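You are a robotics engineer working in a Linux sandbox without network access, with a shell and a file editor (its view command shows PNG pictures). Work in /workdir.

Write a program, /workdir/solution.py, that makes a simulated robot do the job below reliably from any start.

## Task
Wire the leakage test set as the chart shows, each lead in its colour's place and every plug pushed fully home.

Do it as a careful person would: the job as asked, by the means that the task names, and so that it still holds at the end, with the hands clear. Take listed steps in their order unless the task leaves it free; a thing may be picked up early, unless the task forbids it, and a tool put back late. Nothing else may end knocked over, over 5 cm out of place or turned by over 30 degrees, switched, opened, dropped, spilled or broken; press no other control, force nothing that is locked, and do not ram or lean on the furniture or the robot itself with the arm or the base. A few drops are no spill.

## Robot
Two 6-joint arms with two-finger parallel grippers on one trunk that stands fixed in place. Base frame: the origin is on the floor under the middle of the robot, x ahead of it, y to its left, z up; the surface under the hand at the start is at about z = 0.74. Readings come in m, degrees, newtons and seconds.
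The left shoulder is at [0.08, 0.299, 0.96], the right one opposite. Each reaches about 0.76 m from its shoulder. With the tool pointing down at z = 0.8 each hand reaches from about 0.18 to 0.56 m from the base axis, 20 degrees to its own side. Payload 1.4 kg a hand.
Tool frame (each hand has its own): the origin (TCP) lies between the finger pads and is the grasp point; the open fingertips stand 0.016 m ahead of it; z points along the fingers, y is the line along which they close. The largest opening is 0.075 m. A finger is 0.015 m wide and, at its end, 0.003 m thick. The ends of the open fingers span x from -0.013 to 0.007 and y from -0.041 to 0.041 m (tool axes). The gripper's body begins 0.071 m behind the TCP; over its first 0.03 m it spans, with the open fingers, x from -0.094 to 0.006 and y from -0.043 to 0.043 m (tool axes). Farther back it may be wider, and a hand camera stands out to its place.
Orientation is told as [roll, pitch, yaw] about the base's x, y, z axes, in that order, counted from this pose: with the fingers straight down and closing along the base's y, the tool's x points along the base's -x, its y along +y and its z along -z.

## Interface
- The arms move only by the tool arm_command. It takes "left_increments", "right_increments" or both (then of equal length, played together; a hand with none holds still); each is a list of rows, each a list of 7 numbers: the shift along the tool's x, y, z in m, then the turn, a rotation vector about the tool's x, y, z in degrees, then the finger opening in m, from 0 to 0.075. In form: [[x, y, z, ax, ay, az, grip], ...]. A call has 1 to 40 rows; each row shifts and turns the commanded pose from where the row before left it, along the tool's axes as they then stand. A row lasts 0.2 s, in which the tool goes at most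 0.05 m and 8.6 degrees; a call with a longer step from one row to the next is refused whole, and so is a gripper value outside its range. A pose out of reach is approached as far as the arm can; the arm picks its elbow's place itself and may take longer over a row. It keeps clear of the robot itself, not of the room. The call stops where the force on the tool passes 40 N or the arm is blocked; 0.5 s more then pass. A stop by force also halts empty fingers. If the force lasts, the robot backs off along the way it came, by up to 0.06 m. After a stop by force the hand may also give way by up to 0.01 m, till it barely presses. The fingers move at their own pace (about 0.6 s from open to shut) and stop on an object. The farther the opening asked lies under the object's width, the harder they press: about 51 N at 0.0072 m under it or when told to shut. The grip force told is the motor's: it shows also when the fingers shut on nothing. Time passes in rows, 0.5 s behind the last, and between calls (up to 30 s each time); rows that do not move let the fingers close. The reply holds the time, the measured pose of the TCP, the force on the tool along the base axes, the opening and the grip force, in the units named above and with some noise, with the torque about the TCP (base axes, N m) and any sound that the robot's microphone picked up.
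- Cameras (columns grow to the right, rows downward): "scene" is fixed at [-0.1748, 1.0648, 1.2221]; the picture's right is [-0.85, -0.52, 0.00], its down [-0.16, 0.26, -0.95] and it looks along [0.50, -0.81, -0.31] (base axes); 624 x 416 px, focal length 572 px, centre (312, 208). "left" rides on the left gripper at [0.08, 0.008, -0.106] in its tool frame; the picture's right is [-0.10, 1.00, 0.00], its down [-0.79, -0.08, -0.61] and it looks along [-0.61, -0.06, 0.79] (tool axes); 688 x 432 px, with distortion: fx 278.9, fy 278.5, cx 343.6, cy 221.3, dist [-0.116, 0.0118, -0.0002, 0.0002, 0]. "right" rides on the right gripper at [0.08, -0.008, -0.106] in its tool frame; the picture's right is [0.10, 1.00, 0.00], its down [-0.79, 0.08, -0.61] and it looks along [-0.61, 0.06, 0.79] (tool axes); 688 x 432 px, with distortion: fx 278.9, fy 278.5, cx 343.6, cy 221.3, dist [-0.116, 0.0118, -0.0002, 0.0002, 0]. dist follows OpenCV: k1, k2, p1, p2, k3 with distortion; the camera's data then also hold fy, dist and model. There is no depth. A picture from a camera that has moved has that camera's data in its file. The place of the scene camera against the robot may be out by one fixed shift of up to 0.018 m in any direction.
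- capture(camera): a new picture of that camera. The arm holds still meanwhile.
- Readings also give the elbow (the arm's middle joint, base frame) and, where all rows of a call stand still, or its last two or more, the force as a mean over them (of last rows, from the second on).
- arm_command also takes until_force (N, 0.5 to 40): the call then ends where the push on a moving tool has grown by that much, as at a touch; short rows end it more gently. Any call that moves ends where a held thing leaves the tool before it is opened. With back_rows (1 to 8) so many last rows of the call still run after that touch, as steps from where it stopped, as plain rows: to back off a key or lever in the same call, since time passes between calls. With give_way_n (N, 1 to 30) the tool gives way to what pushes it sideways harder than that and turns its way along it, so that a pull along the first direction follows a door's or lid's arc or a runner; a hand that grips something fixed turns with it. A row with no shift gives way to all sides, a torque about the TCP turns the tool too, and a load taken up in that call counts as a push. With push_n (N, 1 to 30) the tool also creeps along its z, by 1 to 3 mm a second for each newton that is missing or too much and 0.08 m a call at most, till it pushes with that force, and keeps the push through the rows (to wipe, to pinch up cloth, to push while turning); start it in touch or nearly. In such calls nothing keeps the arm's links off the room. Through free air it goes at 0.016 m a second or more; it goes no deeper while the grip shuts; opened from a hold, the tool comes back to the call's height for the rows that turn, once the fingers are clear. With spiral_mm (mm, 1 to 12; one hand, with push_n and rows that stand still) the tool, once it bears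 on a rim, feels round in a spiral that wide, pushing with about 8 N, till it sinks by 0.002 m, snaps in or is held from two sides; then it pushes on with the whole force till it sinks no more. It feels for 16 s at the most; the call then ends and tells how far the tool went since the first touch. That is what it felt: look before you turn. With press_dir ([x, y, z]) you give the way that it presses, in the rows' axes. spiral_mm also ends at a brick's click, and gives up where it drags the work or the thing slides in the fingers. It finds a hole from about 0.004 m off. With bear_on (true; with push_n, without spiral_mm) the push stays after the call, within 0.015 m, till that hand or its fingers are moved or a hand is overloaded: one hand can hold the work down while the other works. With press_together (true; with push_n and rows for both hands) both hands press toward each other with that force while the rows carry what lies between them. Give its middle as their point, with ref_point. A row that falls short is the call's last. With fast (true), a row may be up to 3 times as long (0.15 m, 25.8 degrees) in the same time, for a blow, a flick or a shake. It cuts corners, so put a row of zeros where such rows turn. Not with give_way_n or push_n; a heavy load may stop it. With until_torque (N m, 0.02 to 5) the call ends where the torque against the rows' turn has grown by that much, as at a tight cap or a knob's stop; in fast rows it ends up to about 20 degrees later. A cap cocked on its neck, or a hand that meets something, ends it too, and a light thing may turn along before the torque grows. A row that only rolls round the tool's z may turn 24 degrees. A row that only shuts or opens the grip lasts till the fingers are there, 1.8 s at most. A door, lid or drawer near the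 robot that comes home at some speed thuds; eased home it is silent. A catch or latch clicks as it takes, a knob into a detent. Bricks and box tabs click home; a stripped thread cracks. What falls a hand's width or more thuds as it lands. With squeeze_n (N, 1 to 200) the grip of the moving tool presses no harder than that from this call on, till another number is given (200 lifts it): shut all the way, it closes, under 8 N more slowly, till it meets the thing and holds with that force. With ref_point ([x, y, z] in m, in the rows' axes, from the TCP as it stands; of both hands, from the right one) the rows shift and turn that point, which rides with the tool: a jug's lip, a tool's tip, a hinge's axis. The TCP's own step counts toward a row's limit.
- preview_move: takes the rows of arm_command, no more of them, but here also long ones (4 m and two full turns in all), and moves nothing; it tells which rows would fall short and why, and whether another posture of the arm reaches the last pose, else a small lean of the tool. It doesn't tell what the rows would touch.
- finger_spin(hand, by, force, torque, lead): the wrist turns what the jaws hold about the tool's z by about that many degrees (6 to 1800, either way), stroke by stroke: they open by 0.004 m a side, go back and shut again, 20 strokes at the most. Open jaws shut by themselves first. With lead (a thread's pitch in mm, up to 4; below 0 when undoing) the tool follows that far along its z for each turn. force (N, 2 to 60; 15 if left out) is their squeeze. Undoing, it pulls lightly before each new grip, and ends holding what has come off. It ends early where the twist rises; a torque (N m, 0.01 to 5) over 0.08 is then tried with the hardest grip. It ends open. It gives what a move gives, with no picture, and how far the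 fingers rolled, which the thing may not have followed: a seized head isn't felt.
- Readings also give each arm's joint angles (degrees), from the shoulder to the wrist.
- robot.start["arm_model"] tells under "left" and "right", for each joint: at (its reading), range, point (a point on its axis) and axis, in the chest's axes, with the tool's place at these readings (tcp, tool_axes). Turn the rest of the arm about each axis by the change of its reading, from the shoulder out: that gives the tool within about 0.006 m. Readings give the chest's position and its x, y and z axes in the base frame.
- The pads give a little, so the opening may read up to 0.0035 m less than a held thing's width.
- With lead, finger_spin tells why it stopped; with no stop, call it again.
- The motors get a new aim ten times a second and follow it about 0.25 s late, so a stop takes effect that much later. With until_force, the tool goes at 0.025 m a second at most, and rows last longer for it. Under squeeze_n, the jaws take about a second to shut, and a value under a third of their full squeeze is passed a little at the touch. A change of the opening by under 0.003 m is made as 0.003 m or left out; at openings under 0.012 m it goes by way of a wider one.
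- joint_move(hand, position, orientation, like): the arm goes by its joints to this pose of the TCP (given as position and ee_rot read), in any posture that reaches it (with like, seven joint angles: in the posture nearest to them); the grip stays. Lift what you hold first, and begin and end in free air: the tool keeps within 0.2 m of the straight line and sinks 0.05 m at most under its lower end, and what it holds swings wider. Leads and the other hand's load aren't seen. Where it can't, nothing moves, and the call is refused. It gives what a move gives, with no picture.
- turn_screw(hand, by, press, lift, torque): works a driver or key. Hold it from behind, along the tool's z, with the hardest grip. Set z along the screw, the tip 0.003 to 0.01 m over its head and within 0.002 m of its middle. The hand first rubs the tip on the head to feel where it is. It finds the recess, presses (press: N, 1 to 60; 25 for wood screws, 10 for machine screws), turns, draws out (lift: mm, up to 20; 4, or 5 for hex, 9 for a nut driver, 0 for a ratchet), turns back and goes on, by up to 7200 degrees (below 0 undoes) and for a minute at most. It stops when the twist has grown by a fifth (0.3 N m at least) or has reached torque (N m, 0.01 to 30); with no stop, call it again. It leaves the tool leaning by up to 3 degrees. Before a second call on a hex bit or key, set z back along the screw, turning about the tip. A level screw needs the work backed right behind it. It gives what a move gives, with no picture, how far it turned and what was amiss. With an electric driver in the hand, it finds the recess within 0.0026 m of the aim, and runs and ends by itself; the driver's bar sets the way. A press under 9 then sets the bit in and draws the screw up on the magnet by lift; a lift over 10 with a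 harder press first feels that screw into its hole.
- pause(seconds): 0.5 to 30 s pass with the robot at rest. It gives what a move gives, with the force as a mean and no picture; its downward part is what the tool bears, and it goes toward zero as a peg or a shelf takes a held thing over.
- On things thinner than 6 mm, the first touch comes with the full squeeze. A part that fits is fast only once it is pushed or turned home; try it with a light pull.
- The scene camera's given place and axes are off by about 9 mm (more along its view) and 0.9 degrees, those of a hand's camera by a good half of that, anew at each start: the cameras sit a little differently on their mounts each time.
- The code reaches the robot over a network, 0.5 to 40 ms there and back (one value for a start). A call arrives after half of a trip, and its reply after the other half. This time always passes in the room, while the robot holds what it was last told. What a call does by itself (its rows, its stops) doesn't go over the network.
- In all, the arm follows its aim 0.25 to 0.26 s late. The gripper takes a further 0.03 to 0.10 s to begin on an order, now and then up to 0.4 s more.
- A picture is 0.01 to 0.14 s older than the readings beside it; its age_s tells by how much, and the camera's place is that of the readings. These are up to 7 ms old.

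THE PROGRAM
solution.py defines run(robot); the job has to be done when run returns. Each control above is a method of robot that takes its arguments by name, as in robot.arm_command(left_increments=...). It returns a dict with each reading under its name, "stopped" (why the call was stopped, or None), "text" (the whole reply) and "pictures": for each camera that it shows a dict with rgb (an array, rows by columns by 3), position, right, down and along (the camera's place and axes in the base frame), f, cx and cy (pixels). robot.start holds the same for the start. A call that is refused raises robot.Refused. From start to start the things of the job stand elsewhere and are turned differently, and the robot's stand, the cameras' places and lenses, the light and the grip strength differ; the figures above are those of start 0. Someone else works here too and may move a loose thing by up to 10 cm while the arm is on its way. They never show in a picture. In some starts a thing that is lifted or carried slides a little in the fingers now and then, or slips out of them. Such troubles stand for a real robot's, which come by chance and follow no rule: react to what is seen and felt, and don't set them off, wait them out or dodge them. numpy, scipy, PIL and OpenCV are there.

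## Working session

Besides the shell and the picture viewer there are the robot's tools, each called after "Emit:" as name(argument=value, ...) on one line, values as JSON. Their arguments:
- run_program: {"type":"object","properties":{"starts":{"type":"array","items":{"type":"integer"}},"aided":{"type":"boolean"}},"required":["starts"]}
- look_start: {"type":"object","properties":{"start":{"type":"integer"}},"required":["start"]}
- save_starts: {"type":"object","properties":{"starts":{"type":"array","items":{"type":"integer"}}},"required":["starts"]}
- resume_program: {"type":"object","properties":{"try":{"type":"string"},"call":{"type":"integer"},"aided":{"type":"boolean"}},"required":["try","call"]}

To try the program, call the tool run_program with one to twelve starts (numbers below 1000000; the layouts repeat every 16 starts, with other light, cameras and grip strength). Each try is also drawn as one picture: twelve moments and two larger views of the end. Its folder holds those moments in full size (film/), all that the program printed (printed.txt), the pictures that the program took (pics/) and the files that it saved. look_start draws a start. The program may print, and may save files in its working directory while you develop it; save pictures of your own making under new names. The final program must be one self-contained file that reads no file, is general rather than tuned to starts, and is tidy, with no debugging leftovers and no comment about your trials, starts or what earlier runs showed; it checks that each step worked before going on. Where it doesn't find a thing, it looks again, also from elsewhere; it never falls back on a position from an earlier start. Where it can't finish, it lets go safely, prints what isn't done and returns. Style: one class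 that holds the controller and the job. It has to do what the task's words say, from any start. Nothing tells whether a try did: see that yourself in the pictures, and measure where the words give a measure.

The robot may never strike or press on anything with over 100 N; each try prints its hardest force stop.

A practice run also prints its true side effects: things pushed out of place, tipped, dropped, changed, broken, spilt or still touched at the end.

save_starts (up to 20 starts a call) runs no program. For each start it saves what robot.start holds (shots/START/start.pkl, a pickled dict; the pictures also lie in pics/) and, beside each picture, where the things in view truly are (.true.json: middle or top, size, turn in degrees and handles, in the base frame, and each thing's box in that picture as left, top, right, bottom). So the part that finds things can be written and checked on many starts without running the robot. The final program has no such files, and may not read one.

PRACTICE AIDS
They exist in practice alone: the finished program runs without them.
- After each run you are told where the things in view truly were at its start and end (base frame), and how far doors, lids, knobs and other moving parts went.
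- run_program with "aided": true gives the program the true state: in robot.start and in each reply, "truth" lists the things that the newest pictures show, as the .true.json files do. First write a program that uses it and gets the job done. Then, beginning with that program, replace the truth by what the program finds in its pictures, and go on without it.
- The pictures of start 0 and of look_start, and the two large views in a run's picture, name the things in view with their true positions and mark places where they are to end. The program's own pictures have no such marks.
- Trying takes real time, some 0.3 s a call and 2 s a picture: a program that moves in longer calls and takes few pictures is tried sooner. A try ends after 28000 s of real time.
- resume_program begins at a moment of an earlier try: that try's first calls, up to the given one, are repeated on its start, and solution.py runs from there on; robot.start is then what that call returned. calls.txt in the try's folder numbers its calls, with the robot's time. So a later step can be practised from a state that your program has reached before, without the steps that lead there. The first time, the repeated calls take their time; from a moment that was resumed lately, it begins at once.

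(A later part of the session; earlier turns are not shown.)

```bash
cd /workdir; sed -n 420,1010p solution.py
```

```text
        ring = np.c_[0 * angles, np.cos(angles), np.sin(angles)]
        parts = [([0, y, SOCKET_Z] + SOCKET_RADIUS * ring, -ring)
                 for socket, y in enumerate(SOCKET_Y) if socket not in self.plugged]
        for middle, half in PANELS:
            top = np.linspace([0, middle - 0.9 * half, PANEL_TOP], [0, middle + 0.9 * half, PANEL_TOP], 20)
            parts.append((top, np.tile([0.0, 0.0, 1.0], (20, 1))))
            for side in (-1.0, 1.0):
                edge = np.linspace([0, middle + side * half, 0.009], [0, middle + side * half, PANEL_TOP - 0.005], 14)
                parts.append((edge, np.tile([0.0, side, 0.0], (14, 1))))
        return np.vstack([part[0] for part in parts]), np.vstack([part[1] for part in parts])

    def fit_panels(self, view, spread, reaches):
        """True the view's pose on the panels' edges; returns how many fit and their information."""
        points, normals = self.panel_outline()
        placed = prior = inverse(view.pose)
        lever = np.eye(6)
        lever[:3, 3:] = np.cross(np.eye(3), view.pose[:3, 3]).T
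        stiffness = lever.T @ np.diag(spread ** -2) @ lever
        for reach in reaches:
            turn = placed[:3, :3].T
            pixels, across = self.outline_in(view.lens, apply(placed, points), normals @ turn,
                                             np.cross([1, 0, 0], normals) @ turn)
            offsets, falls = self.find_edges(view.rgb, pixels, across, reach)
            found = falls > 0.04 * sample(view.rgb, pixels).mean(1) + 0.5
            found &= sample(self.clear_mask(view), pixels) > 0.99
            if found.sum() < 40:
                return 0, None
            targets = pixels + offsets[:, None] * across
            edges = [(view.lens, pose(), points[found], targets[found], across[found])]
            placed, miss, information = self.align(edges, placed, prior, stiffness, reach / 5)
        view.pose = inverse(placed)
        return (np.abs(miss) < 0.5).sum(), information

    def sighting(self, view, information):
        """What a view tells about the arm's errors, allowing for the play of the joints."""
        lever = np.eye(6)
        lever[:3, 3:] = -np.cross(np.eye(3), view.pose[:3, 3]).T
        play = lever @ np.diag(np.r_[[0.0007] * 3, [0.0025] * 3] ** 2) @ lever.T
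        covariance = np.linalg.inv(information + np.eye(6)) + play
        return SimpleNamespace(hand=view.hand, posture=view.posture, read=view.read, inverse=inverse(view.pose),
                               weight=np.linalg.inv(np.linalg.cholesky(covariance)))

    @staticmethod
    def dark_discs(view):
        """Pixels and contrast of dark discs on a lighter ground."""
        grey = np.log(view.rgb.mean(2) + 8)
        best = np.zeros_like(grey)
        for radius, flatness in itertools.product((4, 5, 6.3, 8, 10, 12.5), (0.7, 1.0)):
            smooth = cv2.GaussianBlur(grey, (0, 0), 0.2 * radius)
            contrast = []
            for angle in np.arange(8) * np.pi / 4:
                dx, dy = radius * np.cos(angle), radius * flatness * np.sin(angle)
                outer, inner = (cv2.warpAffine(smooth, np.float32([[1, 0, k * dx], [0, 1, k * dy]]), grey.shape[::-1],
                                               borderMode=cv2.BORDER_REPLICATE) for k in (1.4, 0.6))
                contrast.append(outer - inner)
            best = np.maximum(best, (np.min(contrast, 0) + np.mean(contrast, 0) - np.std(contrast, 0)) / 2)
        rows, columns = np.nonzero((best == cv2.dilate(best, np.ones((9, 9)))) & (best > 0.15))
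        order = np.argsort(-best[rows, columns])[:40]
        return np.c_[columns, rows][order].astype(float), best[rows, columns][order]

    def find_sockets(self, view):
        """Match the row of sockets with no idea of its place; returns a sighting or None."""
        pixels, contrast = self.dark_discs(view)
        rays = self.rays(view.lens, pixels) @ view.read[:3, :3].T if len(pixels) else []
        worth, lines = np.minimum(2 * contrast, 1), set()
        for first, second in itertools.combinations(rays, 2):
            normal = unit(np.cross(first, second))
            if abs(normal[1]) < 0.5:
                lines.add(tuple(np.nonzero(np.abs(rays @ normal) * view.lens["f"] < 2)[0]))
        triples = SOCKET_Y[np.array(list(itertools.combinations(range(10), 3)))]
        share = (triples[:, 0] - triples[:, 1]) / (triples[:, 0] - triples[:, 2])
        best_score, best = 0, None
        for line in sorted(lines, key=lambda members: -worth[list(members)].sum())[:4]:
            line = np.array(sorted(line, key=lambda index: -rays[index, 1]))
            for left, middle, right in itertools.combinations(rays[line], 3):
                parts = np.linalg.lstsq(np.c_[left, right], middle, rcond=None)[0]
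                first = np.outer(parts[0] / (1 - share), left)
                span = first - np.outer(parts[1] / share, right)
                first *= ((triples[:, 0] - triples[:, 2]) / np.linalg.norm(span, axis=1))[:, None]
                span = unit(span)
                rows = first[:, None] + (SOCKET_Y - triples[:, :1])[..., None] * span[:, None]
                height = rows[:, :, 2].mean(1) + view.read[2, 3] - self.errors[2] - SOCKET_Z
                for row in rows[(span[:, 1] > 0.9) & (np.abs(span[:, 2]) < 0.26) & (np.abs(height) < 0.07)]:
                    miss = np.linalg.norm(np.cross(row[:, None], rays[line]), axis=2) / 0.003
                    score = (np.clip(1 - miss.min(1) ** 2, 0, 1) * worth[line[miss.argmin(1)]]).sum()
                    if score > best_score:
                        best_score, best = score, (row, miss.min(1) < 1, line[miss.argmin(1)])
        if best is None or best[1].sum() < 8:
            return None
        row, matched, discs = best
        along = unit(row[0] - row[-1])
        ahead = unit(np.cross(along, [0, 0, 1]))
        bench = pose()
        bench[:3, :3] = np.c_[ahead, along, np.cross(ahead, along)]
        bench[:3, 3] = view.read[:3, 3] + row.mean(0) - bench[:3, :3] @ [0, SOCKET_Y.mean(), SOCKET_Z]
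        points = np.repeat(np.c_[np.zeros(10), SOCKET_Y, np.full(10, SOCKET_Z)][matched], 2, 0)
        placed = inverse(view.read) @ bench
        targets = np.repeat(pixels[discs[matched]], 2, 0)
        edges = [(view.lens, pose(), points, targets, np.tile(np.eye(2), (matched.sum(), 1)))]
        placed, _, information = self.align(edges, placed, placed, 100 * np.eye(6), 1.0)
        view.pose = inverse(placed)
        return self.sighting(view, information)

    def refit_views(self, views):
        """Calibrate on the panels' edges in these views; returns the views in which they fit."""
        for leans in (np.radians([-3, -1.5, 0, 1.5, 3]), [0.0]):
            sightings, good = [], []
            for view in views:
                self.predict(view)
                start, fits = view.pose, []
                for lean in leans:
                    view.pose = self.turn_about(np.array([0, 1, 0]), np.array([0, 0, SOCKET_Z]), lean) @ start
                    fits.append(self.fit_panels(view, np.r_[[0.01] * 3, [0.03] * 3], (5, 3, 2, 2)) + (view.pose,))
                count, information, view.pose = max(fits, key=lambda fit: fit[0])
                if count > 110:
                    sightings.append(self.sighting(view, information))
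                    good.append(view)
            if len(good) < 3:
                return []
            self.sightings = [old for old in self.sightings if old.hand != views[0].hand] + sightings
            self.calibrate()
        return good

    def find_fingertips(self, views):
        """Place the fingertips in the camera's frame, from pictures with the fingers open."""
        hand, lens = views[0].hand, views[0].lens
        grey = np.sort([view.rgb.mean(2) / np.median(view.rgb) for view in views], 0)[-2:].mean(0)
        nominal = inverse(self.mount[hand]) @ pose(FINGERTIPS)
        tips = []
        for side in (-1, 1):
            corner = self.project(lens, apply(nominal, [0, side * views[0].gap / 2, 0]))
            grid = corner + np.stack(np.meshgrid(*[np.arange(-34, 34, 0.25)] * 2), -1)
            patch = sample(grey.astype(np.float32), grid)
            dark = patch < (np.percentile(patch, 4) + np.percentile(patch, 70)) / 2
            labels = cv2.connectedComponents(dark.astype(np.uint8))[1]
            finger = grid[labels == np.bincount(labels[-1], dark[-1]).argmax()]
            end = finger[finger[:, 1] < finger[:, 1].min() + 1.6]
            tips.append([end[:, 0].mean(), finger[:, 1].min()])
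        rays = self.rays(lens, tips)
        across = nominal[:3, 1]
        depths = np.linalg.lstsq(np.c_[-rays[0], rays[1]], across * (views[0].gap + 0.0022), rcond=None)[0]
        found = nominal.copy()
        found[:3, 3] = depths @ rays / 2
        if distance(found, nominal) > 0.04:
            return False
        self.fingertips[hand] = found
        return True

    # ---------------------------------------------------------------- the plugs

    def note_bench_colour(self, views):
        grid = np.array(list(itertools.product(np.arange(-0.2, -0.02, 0.01), np.arange(-0.2, 0.2, 0.01), [0])))
        colours = []
        for view in views:
            pixels = self.pixels(view, grid)
            colours.append(sample(view.rgb, pixels)[sample(self.clear_mask(view), pixels) > 0.99])
        self.bench_colour[views[0].hand] = np.median(np.vstack(colours), 0)

    def likeness(self, view, colour):
        """How much each pixel looks like the lead of this colour (0 to 1)."""
        if colour not in view.maps:
            bench = self.bench_colour[view.hand]
            logs = np.log((view.rgb + 5 * bench / bench.mean()) / bench)
            hue = np.stack([logs[..., 0] - logs[..., 1], logs[..., 2] - logs[..., 1]], -1)
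            own = np.array(HUES[colour])
            share = hue @ own / (own @ own)
            if colour == "black":
                size = int(0.04 * view.lens["f"] / (view.pose[2, 3] + 0.05))
                lit = cv2.blur(cv2.morphologyEx(logs.min(2), cv2.MORPH_CLOSE, np.ones((size, size))), (size // 2,) * 2)
                grey = np.clip(cv2.GaussianBlur(share, (0, 0), 0.8), -0.3, 1)
                ground = cv2.blur(cv2.morphologyEx(grey, cv2.MORPH_OPEN, np.ones((size, size))), (3, 3))
                dark = ramp(np.minimum(lit - logs.max(2), 0.45) + 0.35 * grey, 0.3, 0.55)
                result = np.maximum(dark, ramp(grey - np.maximum(ground, 0), 0.45, 0.7)) * self.open_to(view, colour)
            else:
                aside = np.abs(hue @ [own[1], -own[0]]) / np.linalg.norm(own)
                result = ramp(share, 0.25, 0.55) * ramp(aside - 0.4 * share * np.linalg.norm(own), 0.15, 0.0)
            view.maps[colour] = result.astype(np.float32)
        return view.maps[colour]

    def open_to(self, view, colour):
        """1 where no other brightly coloured lead may hide this one."""
        if (colour, "open") not in view.maps:
            others = np.max([self.likeness(view, other) for other in HUES if other not in (colour, "black")], 0)
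            view.maps[colour, "open"] = 1 - cv2.dilate(cv2.GaussianBlur(others, (0, 0), 0.6), np.ones((3, 3)))
        return view.maps[colour, "open"]

    def contrast(self, view, colour):
        """A picture that is bright on this colour's plugs and, but for black, blind to shadows."""
        if (colour, "contrast") not in view.maps:
            bench = unit(self.bench_colour[view.hand])
            own = bench * np.exp([HUES[colour][0], 0, HUES[colour][1]])
            weights = -np.ones(3) / 3 if colour == "black" else unit(own - bench * (own @ bench))
            view.maps[colour, "contrast"] = (view.rgb @ weights).astype(np.float32)
        return view.maps[colour, "contrast"]

    @staticmethod
    def plug_outline(eye):
        """Points and normals of a plug's outline seen from eye, and their part: 0 body, 1 relief, 2 pin."""
        core, parts = BODY - ROUNDING - RIM, []
        for axis, first, second in itertools.product(range(3), (-1, 1), (-1, 1)):
            i, j = (axis + 1) % 3, (axis + 2) % 3
            if (first * eye[i] > core[i]) != (second * eye[j] > core[j]):
                edge = np.zeros((12 if axis == 0 else 7, 3))
                edge[:, i], edge[:, j] = first * core[i], second * core[j]
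                edge[:, axis] = np.linspace(-0.9, 0.9, len(edge)) * core[axis]
                normal = unit(np.cross(np.eye(3)[axis], eye - edge[0]))
                normal *= np.sign(normal[i] * first + normal[j] * second)
                parts.append((edge + ROUNDING * normal, normal, 0))
        side = unit(np.cross([1, 0, 0], eye))
        for angle in np.radians(np.arange(15, 360, 15)):
            normal = np.cos(angle) * side + np.sin(angle) * unit(np.cross(eye, side))
            if abs(np.sin(2 * angle)) > 0.1:
                parts.append(([core * np.sign(normal) + ROUNDING * normal], normal, 0))
        share = np.linspace(0.15, 0.85, 6)[:, None]
        for normal in (side, -side):
            radii = RELIEF_RADII[0] + share * (RELIEF_RADII[1] - RELIEF_RADII[0])
            parts.append(((-BODY[0] + share * (RELIEF_END + BODY[0])) * [1, 0, 0] + radii * normal, normal, 1))
            parts.append(((BODY[0] + share * (PIN_TIP - BODY[0])) * [1, 0, 0] + PIN_RADIUS * normal, normal, 2))
        points = np.vstack([part[0] for part in parts])
        normals = np.vstack([np.tile(part[1], (len(part[0]), 1)) for part in parts])
        kinds = np.concatenate([np.full(len(part[0]), part[2]) for part in parts])
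        sight = eye - points + 1e-9
        ends = np.sort([(sign * (BODY + 0.0005) - points) / sight for sign in (-1, 1)], 0)
        behind_body = (kinds > 0) & (ends[0].max(1) < ends[1].min(1)) & (ends[1].min(1) > 0)
        crossed = (kinds == 0) & (np.abs(points @ side) < RELIEF_RADII[0] + 0.0004) & (points[:, 0] < 1e-4 - core[0])
        shown = ~behind_body & ~crossed
        return points[shown], normals[shown], kinds[shown]

    def plug_edges(self, view, colour, plug, reach, in_hand):
        """The edges that a picture shows near a plug's outline, and how many of them should show."""
        frame = inverse(view.pose)
        points, normals, kinds = self.plug_outline(inverse(frame @ plug)[:3, 3])
        seen, outward = apply(frame @ plug, points), normals @ (frame @ plug)[:3, :3].T
        pixels, across = self.outline_in(view.lens, seen, outward, unit(np.cross(seen, outward)))
        offsets, falls = self.find_edges(self.contrast(view, colour), pixels, across, reach)
        targets = pixels + offsets[:, None] * across
        shown = (sample(self.open_to(view, colour), pixels) > 0.7) & (kinds < 2)
        shown &= in_hand or sample(self.clear_mask(view), pixels) > 0.7
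        found = shown & (falls > 1.0) & (sample(self.likeness(view, colour), targets - 2 * across) > 0.25)
        return (view.lens, frame, points[found], targets[found], across[found]), max(shown.sum(), 0.6 * len(points))

    def fit_plug(self, views, colour, guess, spread, reaches=(4, 3, 2, 2), in_hand=False):
< truncated lines 243-336 >
....arange(0.4, -0.3, -0.001), np.arange(0.4, 0.0, -0.001)), -1)[:, 0]
        picture = sample(view.rgb, self.pixels(view, wall.transpose(1, 0, 2))) + 5
        shade = picture / cv2.GaussianBlur(cv2.morphologyEx(picture, cv2.MORPH_CLOSE, np.ones((21, 21))), (0, 0), 3)
        ink = cv2.morphologyEx(1 - shade.min(2), cv2.MORPH_OPEN, cv2.getStructuringElement(cv2.MORPH_ELLIPSE, (7, 7)))
        blobs = cv2.GaussianBlur(ink, (0, 0), 2) - cv2.GaussianBlur(ink, (0, 0), 6)
        rows, columns = np.nonzero((blobs == cv2.dilate(blobs, np.ones((11, 11)))) & (blobs > 0.08))
        dots = np.c_[columns, rows][np.argsort(-blobs[rows, columns])[:150]].astype(float)
        even = (SOCKET_Y[0] - SOCKET_Y) / (SOCKET_Y[0] - SOCKET_Y[-1])
        slants = np.geomspace(0.64, 1 / 0.64, 13)[:, None]
        shares = (slants * even / (1 + (slants - 1) * even))[..., None]
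        tints, readings = sample(cv2.GaussianBlur(shade, (0, 0), 1), dots), []
        names = [min(INKS, key=lambda name: np.linalg.norm(np.log(tint / INKS[name]))) for tint in tints]
        for first, last in itertools.permutations(dots, 2):
            span = last - first
            if not 120 < span[0] < 500 or abs(span[1]) > 0.25 * span[0]:
                continue
            misses = np.linalg.norm(((first + shares * span)[:, :, None] - dots) * [1, 3], axis=3) / span[0]
            misses = misses[misses.min(2).sum(1).argmin()]
            colours = [names[index] for index in misses.argmin(1)]
            if misses.min(1).max() < 0.03 and all(colours.count(name) == 2 for name in INKS):
                readings.append((misses.min(1).sum(), colours))
        return min(readings)[1] if readings else None

    # ---------------------------------------------------------------- moving

    def rows_between(self, hand, here, aim, step):
        """Rows that take the commanded pose straight from one tool pose to another."""
        change = twist(inverse(here) @ aim)
        count = int(max(1, np.ceil(np.linalg.norm(change[:3]) / step), np.ceil(np.linalg.norm(change[3:]) / 0.12)))
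        shifts = [pose(turn=-change[3:] * index / count)[:3, :3] @ change[:3] / count for index in range(count)]
        return [np.r_[shift, np.degrees(change[3:] / count), self.grip[hand]].tolist() for shift in shifts]

    def play(self, hand, rows, **options):
        """Play rows on one hand; returns why they were cut short, or None."""
        for first in range(0, len(rows), 40):
            self.reading = self.robot.arm_command(**{hand + "_increments": rows[first:first + 40]}, **options)
            if self.reading["stopped"] or OUT_OF_REACH in self.reading["text"]:
                return self.reading["stopped"] or OUT_OF_REACH
        return None

    def still(self, hand, count=1):
        return [[0.0] * 6 + [self.grip[hand]]] * count

    def follow(self, hand, aims, step, **options):
        """Take the tool's reading through these poses, passing over those on the way that are out of
        reach; returns why it did not get to the last one, or None."""
        while True:
            starts = [self.tool_reading(hand)] + aims
            rows = [row for here, aim in zip(starts, aims) for row in self.rows_between(hand, here, aim, step)]
            stopped = self.play(hand, rows + self.still(hand), **options)
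            if stopped != OUT_OF_REACH or len(aims) == 1:
                return stopped
            distances = [np.linalg.norm(aim[:3, 3] - self.reading[hand + "_position"]) for aim in aims[:-1]]
            aims = aims[np.argmin(distances) + 1:]

    def move(self, hand, *targets, step=0.03, **options):
        """Take the hand through these poses on the bench; returns why it was stopped, or None."""
        return self.follow(hand, [self.aim_for(hand, target)[0] for target in targets], step, **options)

    def settle(self, hand, target, tolerance, force=SNAG):
        """Work off what the joints' friction leaves of the way to a pose; tolerance goes by the bench's axes."""
        for _ in range(8):
            here = self.where(hand)
            miss = twist(inverse(here) @ target)
            if np.all(np.abs(here[:3, 3] - target[:3, 3]) < tolerance) and np.linalg.norm(miss[3:]) < 0.012:
                break
            if self.force(hand) > force or self.move(hand, here @ pose(0.7 * miss[:3], 0.5 * miss[3:])):
                break

    def set_grip(self, hand, opening):
        """Open or shut the fingers; returns why that was stopped, or None."""
        self.grip[hand] = opening
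        return self.play(hand, self.still(hand, 2))

    def park(self, hand):
        """Take a hand up and out to its own side."""
        here, rest = self.tool_reading(hand), hand_pose((0.28, 0.42 * SIDE[hand], 0.99), 0, 0)
        if self.follow(hand, [pose((0, 0, max(0, 0.9 - here[2, 3]))) @ here, rest], 0.04):
            self.reading = self.robot.joint_move(hand=hand, position=rest[:3, 3].tolist(), orientation=[0, 0, 0],
                                                 like=list(self.robot.start[hand + "_joint angles"]))

    def on_bench(self, target):
        """A pose in the base frame as a pose on the bench."""
        return inverse(pose(self.errors[:3], (0, 0, self.errors[3]))) @ target

    def survey(self, hand):
        """Look at the instruments from all over the working space and calibrate this hand."""
        side, views = SIDE[hand], []
        self.set_grip(hand, OPEN)
        for x, y, z, yaw, tilt in SEARCH_POSES:
            self.follow(hand, [hand_pose((x, side * y, z), yaw, tilt)], 0.04)
            views.append(self.snap(hand))
            sighting = self.find_sockets(views[-1])
            if sighting:
                break
        else:
            raise self.Stuck("the %s hand's camera does not find the sockets" % hand)
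        self.sightings.append(sighting)
        self.calibrate()
        for x, y, z, yaw, tilt in SURVEY_POSES:
            target = hand_pose((x, side * y, z), side * yaw, tilt)
            if self.aim_for(hand, target)[1] > 3:
                self.move(hand, target, step=0.04)
                views.append(self.snap(hand))
                sighting = self.find_sockets(views[-1])
                if sighting:
                    self.sightings.append(sighting)
                    self.calibrate()
        if not self.find_fingertips(views):
            raise self.Stuck("the %s hand's fingertips do not show" % hand)
        views = self.refit_views(views)
        if not views:
            raise self.Stuck("the %s hand's camera does not make out the panels" % hand)
        self.note_bench_colour(views)
        return views

    # ---------------------------------------------------------------- finding the way

    def use(self, hand):
        """Make room for this hand."""
        if self.working != hand:
            self.park(self.working)
        self.working = hand

    def travel(self, hand, target, height=0.1, step=0.03, **options):
        """Go to a pose by way of a height at which the fingers pass over plugs and cables."""
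        start = self.where(hand)
        way = [pose((0, 0, max(0, height - end[2, 3]))) @ end for end in (start, target)]
        if np.linalg.norm(twist(inverse(start) @ target)[3:]) > 2.2:
            way.insert(1, hand_pose((way[0][:3, 3] + way[1][:3, 3]) / 2, 0, TILT))
        return self.move(hand, *way, target, step=step, **options)

    def shift(self, hand, *steps, **options):
        """Move the hand by these steps along the bench's axes, each counted from where it is now."""
        return self.move(hand, *[pose(step) @ self.where(hand) for step in steps], step=0.012, **options)

    def as_seen(self, view, target):
        """The pose to ask for so that the hand truly gets to the target, going by its last picture."""
        return self.where(view.hand) @ inverse(self.hand_in(view)) @ target

    def spare(self, hand, target):
        """The degrees that the joints have to spare at a pose and a little beyond and above it."""
        return min(self.aim_for(hand, pose(shift) @ target)[1] for shift in ((0.012, 0, 0), (0, 0, 0.06)))

    def clearance(self, target, gap):
        """How far a hand at this pose stays from the instruments, the plugs in them and the robot's stand."""
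        camera = lattice((0.05, 0.1), (-0.032, 0.032), (-0.15, -0.1))
        parts = [GRIPPER, camera] + [(FINGER + [0, gap / 2, 0]) * [1, side, 1] for side in (-1, 1)]
        points = apply(target, np.vstack([np.linspace(first, second, 12) for part in parts
                                          for first, second in itertools.combinations(part, 2)]))
        boxes = [((0, -0.236, -1), (0.2, 0.236, 0.075)), ((0.03, -0.236, -1), (0.2, -0.1, 0.11)),
                 ((-1, -1, -1), self.on_bench(pose(TRUNK))[:3, 3] + [0, 1, 0])]
        boxes += [((-0.038, y - 0.007, -1), (0, y + 0.007, 0.047)) for y in SOCKET_Y[list(self.plugged)]]
        return min(np.maximum(low - points, points - high).max(1).min() for low, high in boxes)

    def reaches(self, hand, target):
        return self.spare(hand, target) > 5 and self.clearance(target, 0.026) > 0.001

    def middle(self):
        """The y on the bench that lies straight ahead of the robot."""
        return self.on_bench(pose((0.4, 0, 0)))[1, 3]

    def overview(self, y, ahead=0.0):
        """Two pictures from above of the bench around this y."""
        hand = self.working
        if SIDE[hand] * (y - self.middle()) < -0.06:
            hand = HANDS[1 - HANDS.index(hand)]
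        self.use(hand)
        self.grip[hand] = OPEN
        views = []
        for x, aside in ((-0.2, -0.035), (-0.13, 0.035)):
            targets = [hand_pose((x + ahead, y + aside, 0.15), 0, tilt) for tilt in (3, 12, 24)]
            self.travel(hand, max(targets, key=lambda target: min(self.aim_for(hand, target)[1], 3)), step=0.04)
            views.append(self.look(hand))
        return views

    def clutter(self, views, points, but=None):
        """How much the leads, but for one, cover these places (0 to 1)."""
        total = weight = 0
        for view in views:
            pixels = self.pixels(view, points)
            shown = sample(self.clear_mask(view), pixels)
            leads = np.max([self.likeness(view, colour) for colour in HUES if colour != but], 0)
            if but:
                leads = leads * (1 - cv2.dilate(self.likeness(view, but), np.ones((3, 3))))
            total, weight = total + shown * sample(leads, pixels), weight + shown
        return (total + 0.01) / (weight + 0.1)

    # ---------------------------------------------------------------- taking a plug and putting it down

    @staticmethod
    def hold_on(plug, turn=0, tilt=TILT, back=0.0):
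        """The hand's pose on a resting plug, turned against it by some degrees or set back onto its cable,
        and the plug's pose in that hand once the fingers have squared it up."""
        pads = pose(apply(plug, [-0.007, 0, 0]), (0, 0, heading(plug) + np.radians(turn)))
        pads = pads @ pose(turn=(0, -np.arcsin(plug[2, 0]) * np.cos(np.radians(turn)), 0))
        grasp = pose(-back * plug[:3, 0] - [0, 0, min(back / 10, 0.0035)]) @ pads
        grasp = grasp @ hand_pose((-0.006, 0, -0.0025), 0, tilt)
        return grasp, inverse(grasp) @ pads @ pose(turn=(0, 0, np.pi * (abs(turn) > 90))) @ pose((0.007, 0, 0))

    def holds_plug(self, hand):
        return abs(self.gap(hand) - 2 * BODY[1] + 0.0008) < 0.002

    def rise_in_hand(self, view, held):
        """How far the plug has risen between the pads by the edges in the picture, or None if it has pivoted."""
        expected, logs = self.hand_in(view) @ held, np.log(view.rgb + 10)
        down, across = np.gradient(logs, axis=(0, 1))
        ridges = (2 * logs - np.roll(logs, 2, 0) - np.roll(logs, -2, 0)).mean(2)
        rises = np.arange(-0.012, 0.0061, 0.00025)
        rear_edge = np.linspace([-0.0154, -0.005, 0.0064], [-0.0154, 0.005, 0.0064], 7)

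        def strength(image, points):
            values = sample(image, self.pixels(view, points + rises[:, None, None] * expected[:3, 2]))
            values = np.linalg.norm(values, axis=2) if values.ndim == 3 else values
            return (values / (np.abs(values) + 0.15)).mean(1)

        outline, whole = {}, {}
        for pivot in range(-48, 4, 3):
            plug = expected @ pose(turn=(0, np.radians(pivot), 0))
            points, normals, kinds = self.plug_outline(apply(inverse(plug), view.pose[:3, 3]))
            ends = [points[(kinds == 0) & (np.abs(normals[:, 1]) < 0.75) & (end * points[:, 0] > 0)] for end in (-1, 1)]
            outline[pivot] = sum(strength(down, apply(plug, end)) for end in ends)
            outline[pivot] += 0.5 * strength(across, apply(plug, points[kinds == 1]))
            whole[pivot] = (outline[pivot] + strength(ridges, apply(plug, rear_edge))).max()
        if max(whole[pivot] for pivot in whole if pivot < -6) > max(whole[-3], whole[0], whole[3]) + 0.5:
            return None
        return rises[outline[0].argmax()] - RIM

    def see_held(self, view, held):
        """The plug's pose in the hand as the picture shows it, or None if it has slid too far or is gone."""
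        rise = self.rise_in_hand(view, held)
        if rise is None or abs(rise) > 0.005 or not self.holds_plug(view.hand):
            return None
        return held @ pose((0, 0, rise * (0.5 if abs(rise) < 0.002 else 1)))

    def held_alone(self, view, colour, held):
        """Whether the held plug is of this colour and no other cable runs over it between the fingers."""
        top, rear = (self.pixels(view, apply(self.hand_in(view) @ held, face)) for face in (
            lattice(np.linspace(-0.011, 0.011, 9), np.linspace(-0.004, 0.004, 11), [BODY[2]]),
            lattice([-BODY[0]], (-0.0055, -0.004, 0.004, 0.0055), np.linspace(-0.005, 0.005, 5))))
        edges = np.linalg.norm(sample(np.dstack(np.gradient(np.log(view.rgb + 10), axis=(0, 1))), top), axis=1)
        own = colour == "black" or sample(self.likeness(view, colour), rear).mean() > 0.25
        return own and sample(self.open_to(view, colour), top).mean() > 0.85 and (edges > 0.15).mean() < 0.35

    def way_in(self, views, colour, grasp, tried):
        """Where the shut fingers can come down beside or on a plug without landing on another cable,
        as a shift from the grasp in its own level axes."""
        level = lying(*grasp[:2, 3], facing(grasp))
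        column = lattice(np.linspace(-0.003, 0.013, 6), np.linspace(-0.007, 0.007, 8), (0.009, 0.018, 0.027))
        shifts = lattice((0, -0.016, 0.014), (0, -0.008, 0.008, -0.016, 0.016), [0])
        cost = self.clutter(views, apply(level, shifts[:, None] + column), colour).mean(1)
        cost += 2 * np.linalg.norm(shifts, axis=1) + [0.3 * tried.count(index) for index in range(len(shifts))]
        tried.append(cost.argmin())
        return level[:3, :3] @ shifts[cost.argmin()]

    def close_look(self, hand, plug, style):
```

```bash
cd /workdir; sed -n 1010,1320p solution.py
```

```text
    def close_look(self, hand, plug, style):
        """Look at a plug from beside and from behind; returns the pictures and its pose, or None for that."""
        hover = pose((0, 0, 0.05)) @ self.hold_on(plug.pose, **style)[0]
        sides = [pose((0, 0, 0.03)) @ hover @ pose((0, aside, 0)) for aside in (-0.055, 0.055)]
        room = [min(self.spare(hand, side), 15) + min(1000 * self.clearance(side, 0.03), 15) for side in sides]
        self.travel(hand, sides[np.argmax(room)])
        views = [self.look(hand)]
        self.move(hand, pose((0, 0, 0.02)) @ hover, hover)
        if distance(self.where(hand), hover) > 0.02:
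            self.hands_failed.append(hand)
            raise self.Stuck("the %s hand does not get to a %s plug" % (hand, plug.colour))
        views.append(self.look(hand))
        flat = lying(*plug.pose[:2, 3], heading(plug.pose))
        flat, share = self.fit_plug(views[1:], plug.colour, flat, LYING, (8, 5, 3, 2))
        poses = [self.resting(views, plug.colour, guess, (6, 4, 3, 2)) for guess in (flat, plug.pose)]
        if poses[0] is flat and share > 0.7:
            poses = [flat]
        scores = [self.plug_score(views, plug.colour, seen) for seen in poses]
        return views, poses[np.argmax(scores)] if max(scores) > 0.25 else None

    def pick(self, hand, plug, style):
        """Shut the fingers on a plug or its cable; returns the plug's pose in the hand, or None.  The fingers
        come down shut and open only just above the plug, so that they part any cables that hang over it."""
        self.use(hand)
        self.grip[hand] = opening = 0.024 + 0.0003 * min(abs(style["turn"]), 180 - abs(style["turn"]))
        views, seen = self.close_look(hand, plug, style)
        if seen is None:
            self.mistaken.append(plug)
            return None
        plug.pose = seen
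        grasp, held = self.hold_on(seen, **style)
        if self.spare(hand, grasp) < -LEAST_BEND / 2:
            self.hands_failed += [hand] * 2
            return None
        aside = self.way_in(views, plug.colour, grasp, self.ways_tried)
        grasp = self.as_seen(views[1], grasp)
        self.set_grip(hand, 0.0)
        above = pose((0, 0, 0.02)) @ grasp
        self.move(hand, pose(aside + [0, 0, 0.025]) @ above, pose(aside + [0, 0, 0.001]) @ above, step=0.008)
        if aside.any():
            self.settle(hand, pose(aside) @ above, 0.002)
            self.move(hand, above, step=0.005)
        self.settle(hand, above, 0.0015)
        shut = False
        for narrower, aside in ((0, 0), (0.005, 0), (0, 0.0035), (0, -0.0035)):
            target = grasp @ pose((0, aside, 0))
            self.set_grip(hand, opening - narrower)
            if not self.move(hand, pose((0, 0, 0.001)) @ target, step=0.005, until_force=SNAG):
                self.settle(hand, target, 0.0013)
            if self.where(hand)[2, 3] < grasp[2, 3] + 0.004:
                shut = self.set_grip(hand, 0.0) in (None, OUT_OF_REACH)
                break
            self.move(hand, above, step=0.005)
            self.settle(hand, above, 0.0015)
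        if not shut or self.gap(hand) < (0.001 if style["back"] else 0.007):
            self.setbacks += 1
            self.hands_failed.append(hand)
            self.let_go(hand)
            return None
        if style["back"]:
            return held
        view = self.look(hand)
        off = twist(inverse(self.hand_in(view) @ held) @ self.hold_on(seen)[0] @ self.hold_on(seen)[1])
        return held @ pose(np.clip(off[:3], -0.004, 0.004) * [1, 0, 1], off[3:] * [0, 1, 0])

    def lift(self, hand, colour, held):
        """Raise the plug a little; returns whether it comes freely and alone."""
        back = -0.01 * (self.where(hand) @ held)[:3, 0]
        if not self.holds_plug(hand) or self.shift(hand, back + [0, 0, 0.006], back + [0, 0, 0.04], until_force=SNAG):
            return False
        view = self.look(hand)
        rise = self.rise_in_hand(view, held) if held[1, 1] > 0 else None
        return self.holds_plug(hand) and (rise is None or self.held_alone(view, colour, held @ pose((0, 0, rise))))

    def anchor(self, plug):
        """Where the other end of a plug's lead is."""
        ends = [self.seat(socket) for socket in self.sockets_of(plug.colour) if socket in self.plugged]
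        return (ends + [twin.pose for twin in self.loose[plug.colour] if twin is not plug] + [plug.pose])[0][:2, 3]

    def carry(self, hand, held, goal, anchor):
        """Take the held plug to a pose in an arc as high as its lead allows, whose other end is at the anchor.
        The cable thus comes out from under the plugged leads and is laid over them.  The first lead is kept low
        instead, so that it takes no loose lead along.  Returns whether the plug got there."""
        start, end = self.where(hand), goal @ inverse(held)
        heights = (0.075, 0.18) if len(self.plugged) > 1 else (0.05, 0.05)
        swing = facing(end) - facing(start)
        way = []
        for share in np.linspace(0, 1, 7):
            step = pose(turn=(0, 0, share * swing)) @ start
            step[:3, 3] = start[:3, 3] + share * (end[:3, 3] - start[:3, 3])
            step[0, 3] = min(step[0, 3], -0.085)
            step[2, 3] = np.clip(np.sqrt(max(0, SLACK ** 2 - np.sum((step[:2, 3] - anchor) ** 2))), *heights)
            while step[2, 3] > 0.095 and self.aim_for(hand, step)[1] < 3:
                step[2, 3] -= 0.02
            way.append(step)
        above = pose((0, 0, min(0.03, heights[1] - SOCKET_Z))) @ end
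        stopped = self.move(hand, *way, above, end, step=0.02, until_force=SNAG)
        return not stopped and self.holds_plug(hand)

    def let_go(self, hand):
        """Open the fingers a little and raise them, opening wider once they are above the cables."""
        self.set_grip(hand, 0.024)
        self.shift(hand, (-0.002, 0, 0.015))
        self.grip[hand] = 0.05
        self.shift(hand, (-0.002, 0, 0.01), (-0.006, 0, 0.045))

    def overhang(self, colours, places):
        """How far these places lie within the loops of such leads when plugged in (below 0: outside them)."""
        depths = [np.full(len(places), -1.0)]
        for colour in colours:
            left, right = SOCKET_Y[self.sockets_of(colour)]
            halves = [[(0, end), (-0.06, end)] + [(x, (left + right) / 2 + side * y) for x, y in LOOP]
                      for end, side in ((left, 1), (right, -1))]
            loop = np.float32(halves[0] + halves[1][::-1])
            depths.append([cv2.pointPolygonTest(loop, (float(place[0]), float(place[1])), True) for place in places])
        return np.max(depths, 0)

    def covered(self, plugs, order):
        """Those of these plugs over which other leads come to hang if the leads are plugged in this order."""
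        return [plug for plug in plugs
                if self.overhang(order[:order.index(plug.colour)], [plug.pose[:, 3]])[0] > -LOOP_ROOM]

    def free_spot(self, views, hand, held, plug, near, taker, sliding=False):
        """A pose for a plug on the bench near this place: clear of the leads and of their loops, on its own side
        of its twin, turned as its cable comes, and in reach of this hand and of the taker.  A plug that is to
        slide there needs a clear way as well."""
        anchor, front = self.anchor(plug), self.on_bench(pose(TRUNK))[0, 3] + 0.16
        spots = lattice(np.arange(max(front, -0.22), -0.065, 0.01), np.arange(-0.22, 0.241, 0.01))
        yaws = np.clip(3 * (spots[:, 1] - anchor[1]), -0.5, 0.5)
        patch = lattice(np.arange(-0.033, 0.037, 0.003), np.arange(-0.018, 0.019, 0.003), (-0.004, 0.018))
        patches = np.array([apply(lying(*spot, yaw), patch) for spot, yaw in zip(spots, yaws)])
        hanging = set(self.order[:self.order.index(plug.colour)] + list(self.plugged.values())) - {plug.colour}
        but = plug.colour if sliding else None
        cost = self.clutter(views, patches, but).mean(1) + 0.6 * np.linalg.norm(spots - near, axis=1)
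        if sliding:
            slides = np.c_[spots - plug.pose[:2, 3], np.zeros(len(spots))]
            fingers = apply(plug.pose @ inverse(held), lattice((-0.01, 0), (-0.008, 0.008), [-0.005]))
            ways = fingers + np.linspace(0, slides, 40, axis=1)[:, :, None]
            cost += 20 * self.clutter(views, ways, but).mean((1, 2)) * np.linalg.norm(slides, axis=1)
        cost += 4 * np.maximum(0, self.overhang(hanging, spots) + 1.5 * LOOP_ROOM)
        cost += 10 * np.maximum(0, np.linalg.norm(spots - anchor, axis=1) + 0.02 - SLACK)
        cost += sum(10 * np.maximum(0, SIDE[arm] * (self.middle() - spots[:, 1]) - 0.21) for arm in (hand, taker))
        for twin in self.loose[plug.colour]:
            if twin is not plug:
                line = apply(twin.pose, np.linspace((-0.08, 0, 0), (0.04, 0, 0), 13))[:, None, :2]
                cost += 10 * np.maximum(0, 0.03 - np.linalg.norm(line - spots, axis=2).min(0))
                cost += 6 * np.maximum(0, 0.03 - np.sign(plug.pose[1, 3] - anchor[1]) * (spots[:, 1] - anchor[1]))
        for turned in (False, True):
            for index in np.argsort(cost)[:80]:
                for share in (0.25, 0.5, 0.75, 1) if turned else (0, -0.8):
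                    spot = lying(*spots[index], share * heading(plug.pose) if turned else (1 - share) * yaws[index])
                    if self.reaches(hand, spot @ inverse(held)) and (
                            turned or self.reaches(taker, self.hold_on(spot)[0])):
                        return spot
        return lying(*plug.pose[:2, 3], heading(plug.pose))

    def slide_to(self, hand, held, spot):
        """Slide the held plug to this pose on the bench, as far as its lead lets it come, and let go."""
        target = spot @ inverse(held)
        if not self.travel(hand, pose((0, 0, 0.002)) @ target, 0.008, 0.01, until_force=SNAG):
            self.settle(hand, target, (0.008, 0.008, 0.004), force=5)
        self.let_go(hand)

    def lay_down(self, hand, held, spot):
        """Put the held plug on the bench, from behind so that its cable trails it."""
        behind = pose((0, 0, 0.006)) @ spot @ pose((-0.025, 0, 0)) @ inverse(held)
        if self.travel(hand, behind, 0.06, 0.015, until_force=SNAG) not in (None, OUT_OF_REACH):
            here = self.where(hand)
            self.shift(hand, (min(0, -0.07 - here[0, 3]), 0, 0.01 - here[2, 3]), until_force=SNAG)
            self.let_go(hand)
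        else:
            self.slide_to(hand, held, spot)

    # ---------------------------------------------------------------- plugging in

    def at_socket(self, socket):
        return self.seat(socket) @ inverse(self.hold_on(lying(0, 0))[1])

    def line_up(self, hand, socket, held, offset):
        """Bring the pin's tip just before its socket; returns the plug's pose in the hand and the gap that
        is left, or None for both if the plug has slid too far."""
        target = pose(offset - [PIN_LENGTH + 0.004, 0, 0]) @ self.seat(socket)
        for tries in range(6):
            view = self.look(hand)
            seen = self.see_held(view, held)
            if seen is None:
                return None, None
            miss = apply(self.hand_in(view) @ seen, [PIN_TIP, 0, 0]) - [0, SOCKET_Y[socket], SOCKET_Z] - offset
            if tries == 5 or tries and np.linalg.norm(miss[1:]) < 0.0009:
                return seen, -miss[0]
            aim = self.as_seen(view, target @ inverse(seen))
            self.move(hand, aim, step=0.008)
            self.settle(hand, aim, (0.0015, 0.0005, 0.0005))

    def press(self, hand, held, gap):
        """Push the held plug straight in, ever harder, and rock it where it sticks.  The soft joints are
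        wound up so that their force acts along the pin.  Returns how deep the pin got, whether it went
        into the hole and whether it snapped home."""
        start, origin = self.posture(hand, self.joint_reading(hand)), self.where(hand)
        bench = pose(turn=(0, 0, self.errors[3]))[:3, :3]
        tip = start.tool[:3, 3] + bench @ (apply(origin @ held, [PIN_TIP, 0, 0]) - apply(origin, -FINGERTIPS))
        jacobian = np.c_[np.cross(start.axes, tip - start.points), start.axes].T
        command, aside = start.tool, np.array([0.0, 0.0, -1.5])

        def lean(travel, force, pitch=0, yaw=0):
            nonlocal command
            joints = np.linalg.solve(jacobian, np.r_[bench[:, 0] * travel, bench @ np.radians([0, pitch, yaw])])
            joints += jacobian[:3].T @ bench @ (aside * min(1, force / 8) + [force, 0, 0]) / STIFFNESS
            aim = self.posture(hand, start.joints + np.degrees(joints)).tool
            stopped = self.play(hand, self.rows_between(hand, command, aim, 0.012) + self.still(hand, 3))
            command = self.posture(hand, self.joint_reading(hand)).tool if stopped else aim
            return stopped

        depth, depths, most, entered, snapped = max(0.002, -gap), {}, HARDEST_PUSH, False, False
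        for force, pitch, yaw in PUSHES:
            push = min(force, most)
            stopped = lean(gap + depth + FLEX * push, push, pitch, yaw)
            depths[force] = self.where(hand)[0, 3] - origin[0, 3] - gap - FLEX * push
            if snapped or stopped and not entered:
                break
            felt = bench.T @ self.reading[hand + "_ft_force"]
            if stopped:
                most = push - 3
            elif not (pitch or yaw):
                most = min(most, max(push, push + HARDEST_PUSH + felt[0]))
            depth = depths[force] if force else depth
            snapped = "snap" in str(self.reading.get("heard"))
            entered = entered or force == 12 and (depth > 0.011 or depth - depths[4] > 0.003)
            if force >= 12 and not (entered or snapped):
                break
            if force >= 7:
                aside[1:] += 0.4 * felt[1:]
        if entered or snapped:
            lean(gap + depth, 1.5)
        else:
            lean(gap + depth - 0.002, 0)
        return depth, entered, snapped

    def insert(self, hand, socket, held, anchor):
        """Take the held plug to its socket and push it in; returns whether it was left there."""
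        before = pose((-PIN_LENGTH - 0.018, 0, 0)) @ self.seat(socket)
        if not self.carry(hand, held, before, anchor):
            return False
        for offset in np.array(AIMS) / 1000:
            seen, gap = self.line_up(hand, socket, held, offset)
            if seen is None:
                return False
            depth, entered, snapped = self.press(hand, seen, gap)
            if snapped or entered and self.see_held(self.look(hand), seen) is not None:
                return True
            if not entered and abs(depth - 0.0025) > 0.002:
                held = held @ pose((np.clip(0.0025 - depth, -0.005, 0.005), 0, 0))
            self.shift(hand, (-0.018 - max(0, depth), 0, 0))
            if not self.holds_plug(hand):
                return True
        return False

    def hand_for(self, socket):
        """The hand to work at a socket: the one in use if it reaches well."""
        spare = {hand: self.spare(hand, self.at_socket(socket)) for hand in HANDS}
        return self.working if spare[self.working] > 20 else max(spare, key=spare.get)

    def look_at(self, socket, aside=0.0):
        """A picture of a socket and its neighbours from close above."""
        hand = self.hand_for(socket)
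        self.use(hand)
        self.grip[hand] = 0.024
        self.travel(hand, pose((-0.01, aside, 0.06)) @ self.at_socket(socket))
        return self.look(hand)

    def standing_out(self, view, socket):
        """How far the plug in this socket is from home, or None if the picture shows none there."""
        fits = []
        for start in (0, -0.004, -0.008, -0.012):
            guess = pose((start, 0, 0)) @ self.seat(socket)
            plug, share = self.fit_plug([view], self.chart[socket], guess, SEATED, (3, 2, 2), in_hand=True)
            fits.append((share, self.seat(socket)[0, 3] - plug[0, 3]))
        share, out = max(fits)
        return out if share > 0.47 else None

    def take_seated(self, view, socket, out=0.0):
        """Shut the fingers on the plug in this socket; returns whether they hold it."""
        hand, grasp = view.hand, self.as_seen(view, pose((-out, 0, 0)) @ self.at_socket(socket))
        self.move(hand, pose((0, 0, 0.02)) @ grasp, step=0.01)
        self.settle(hand, pose((0, 0, 0.02)) @ grasp, 0.0015)
        self.move(hand, grasp, step=0.005)
        self.settle(hand, grasp, (0.0015, 0.0007, 0.0015))
        self.set_grip(hand, 0.0)
        return self.holds_plug(hand)

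    def secure(self, socket):
        """See that the plug in this socket is fully home, or strike it off the list if it has come out."""
        out, allowed = None, HOME
        for aside in (0.0, 0.025, -0.025, 0.0):
            view = self.look_at(socket, aside)
            out = self.standing_out(view, socket)
            if out is not None:
                if out < allowed:
                    return True
                if self.take_seated(view, socket, out):
                    self.press(view.hand, self.hold_on(lying(0, 0))[1], out - PIN_LENGTH)
                self.let_go(view.hand)
                allowed = 2 * HOME
        if out is None:
            del self.plugged[socket]
        return False

    def inspect(self, colours):
        """Look at the plugs of these leads once more and note the sockets in which they are fully home."""
        self.checked = set()
        groups = [[socket for socket in panel if self.chart[socket] in colours] for panel in PANEL_SOCKETS]
```

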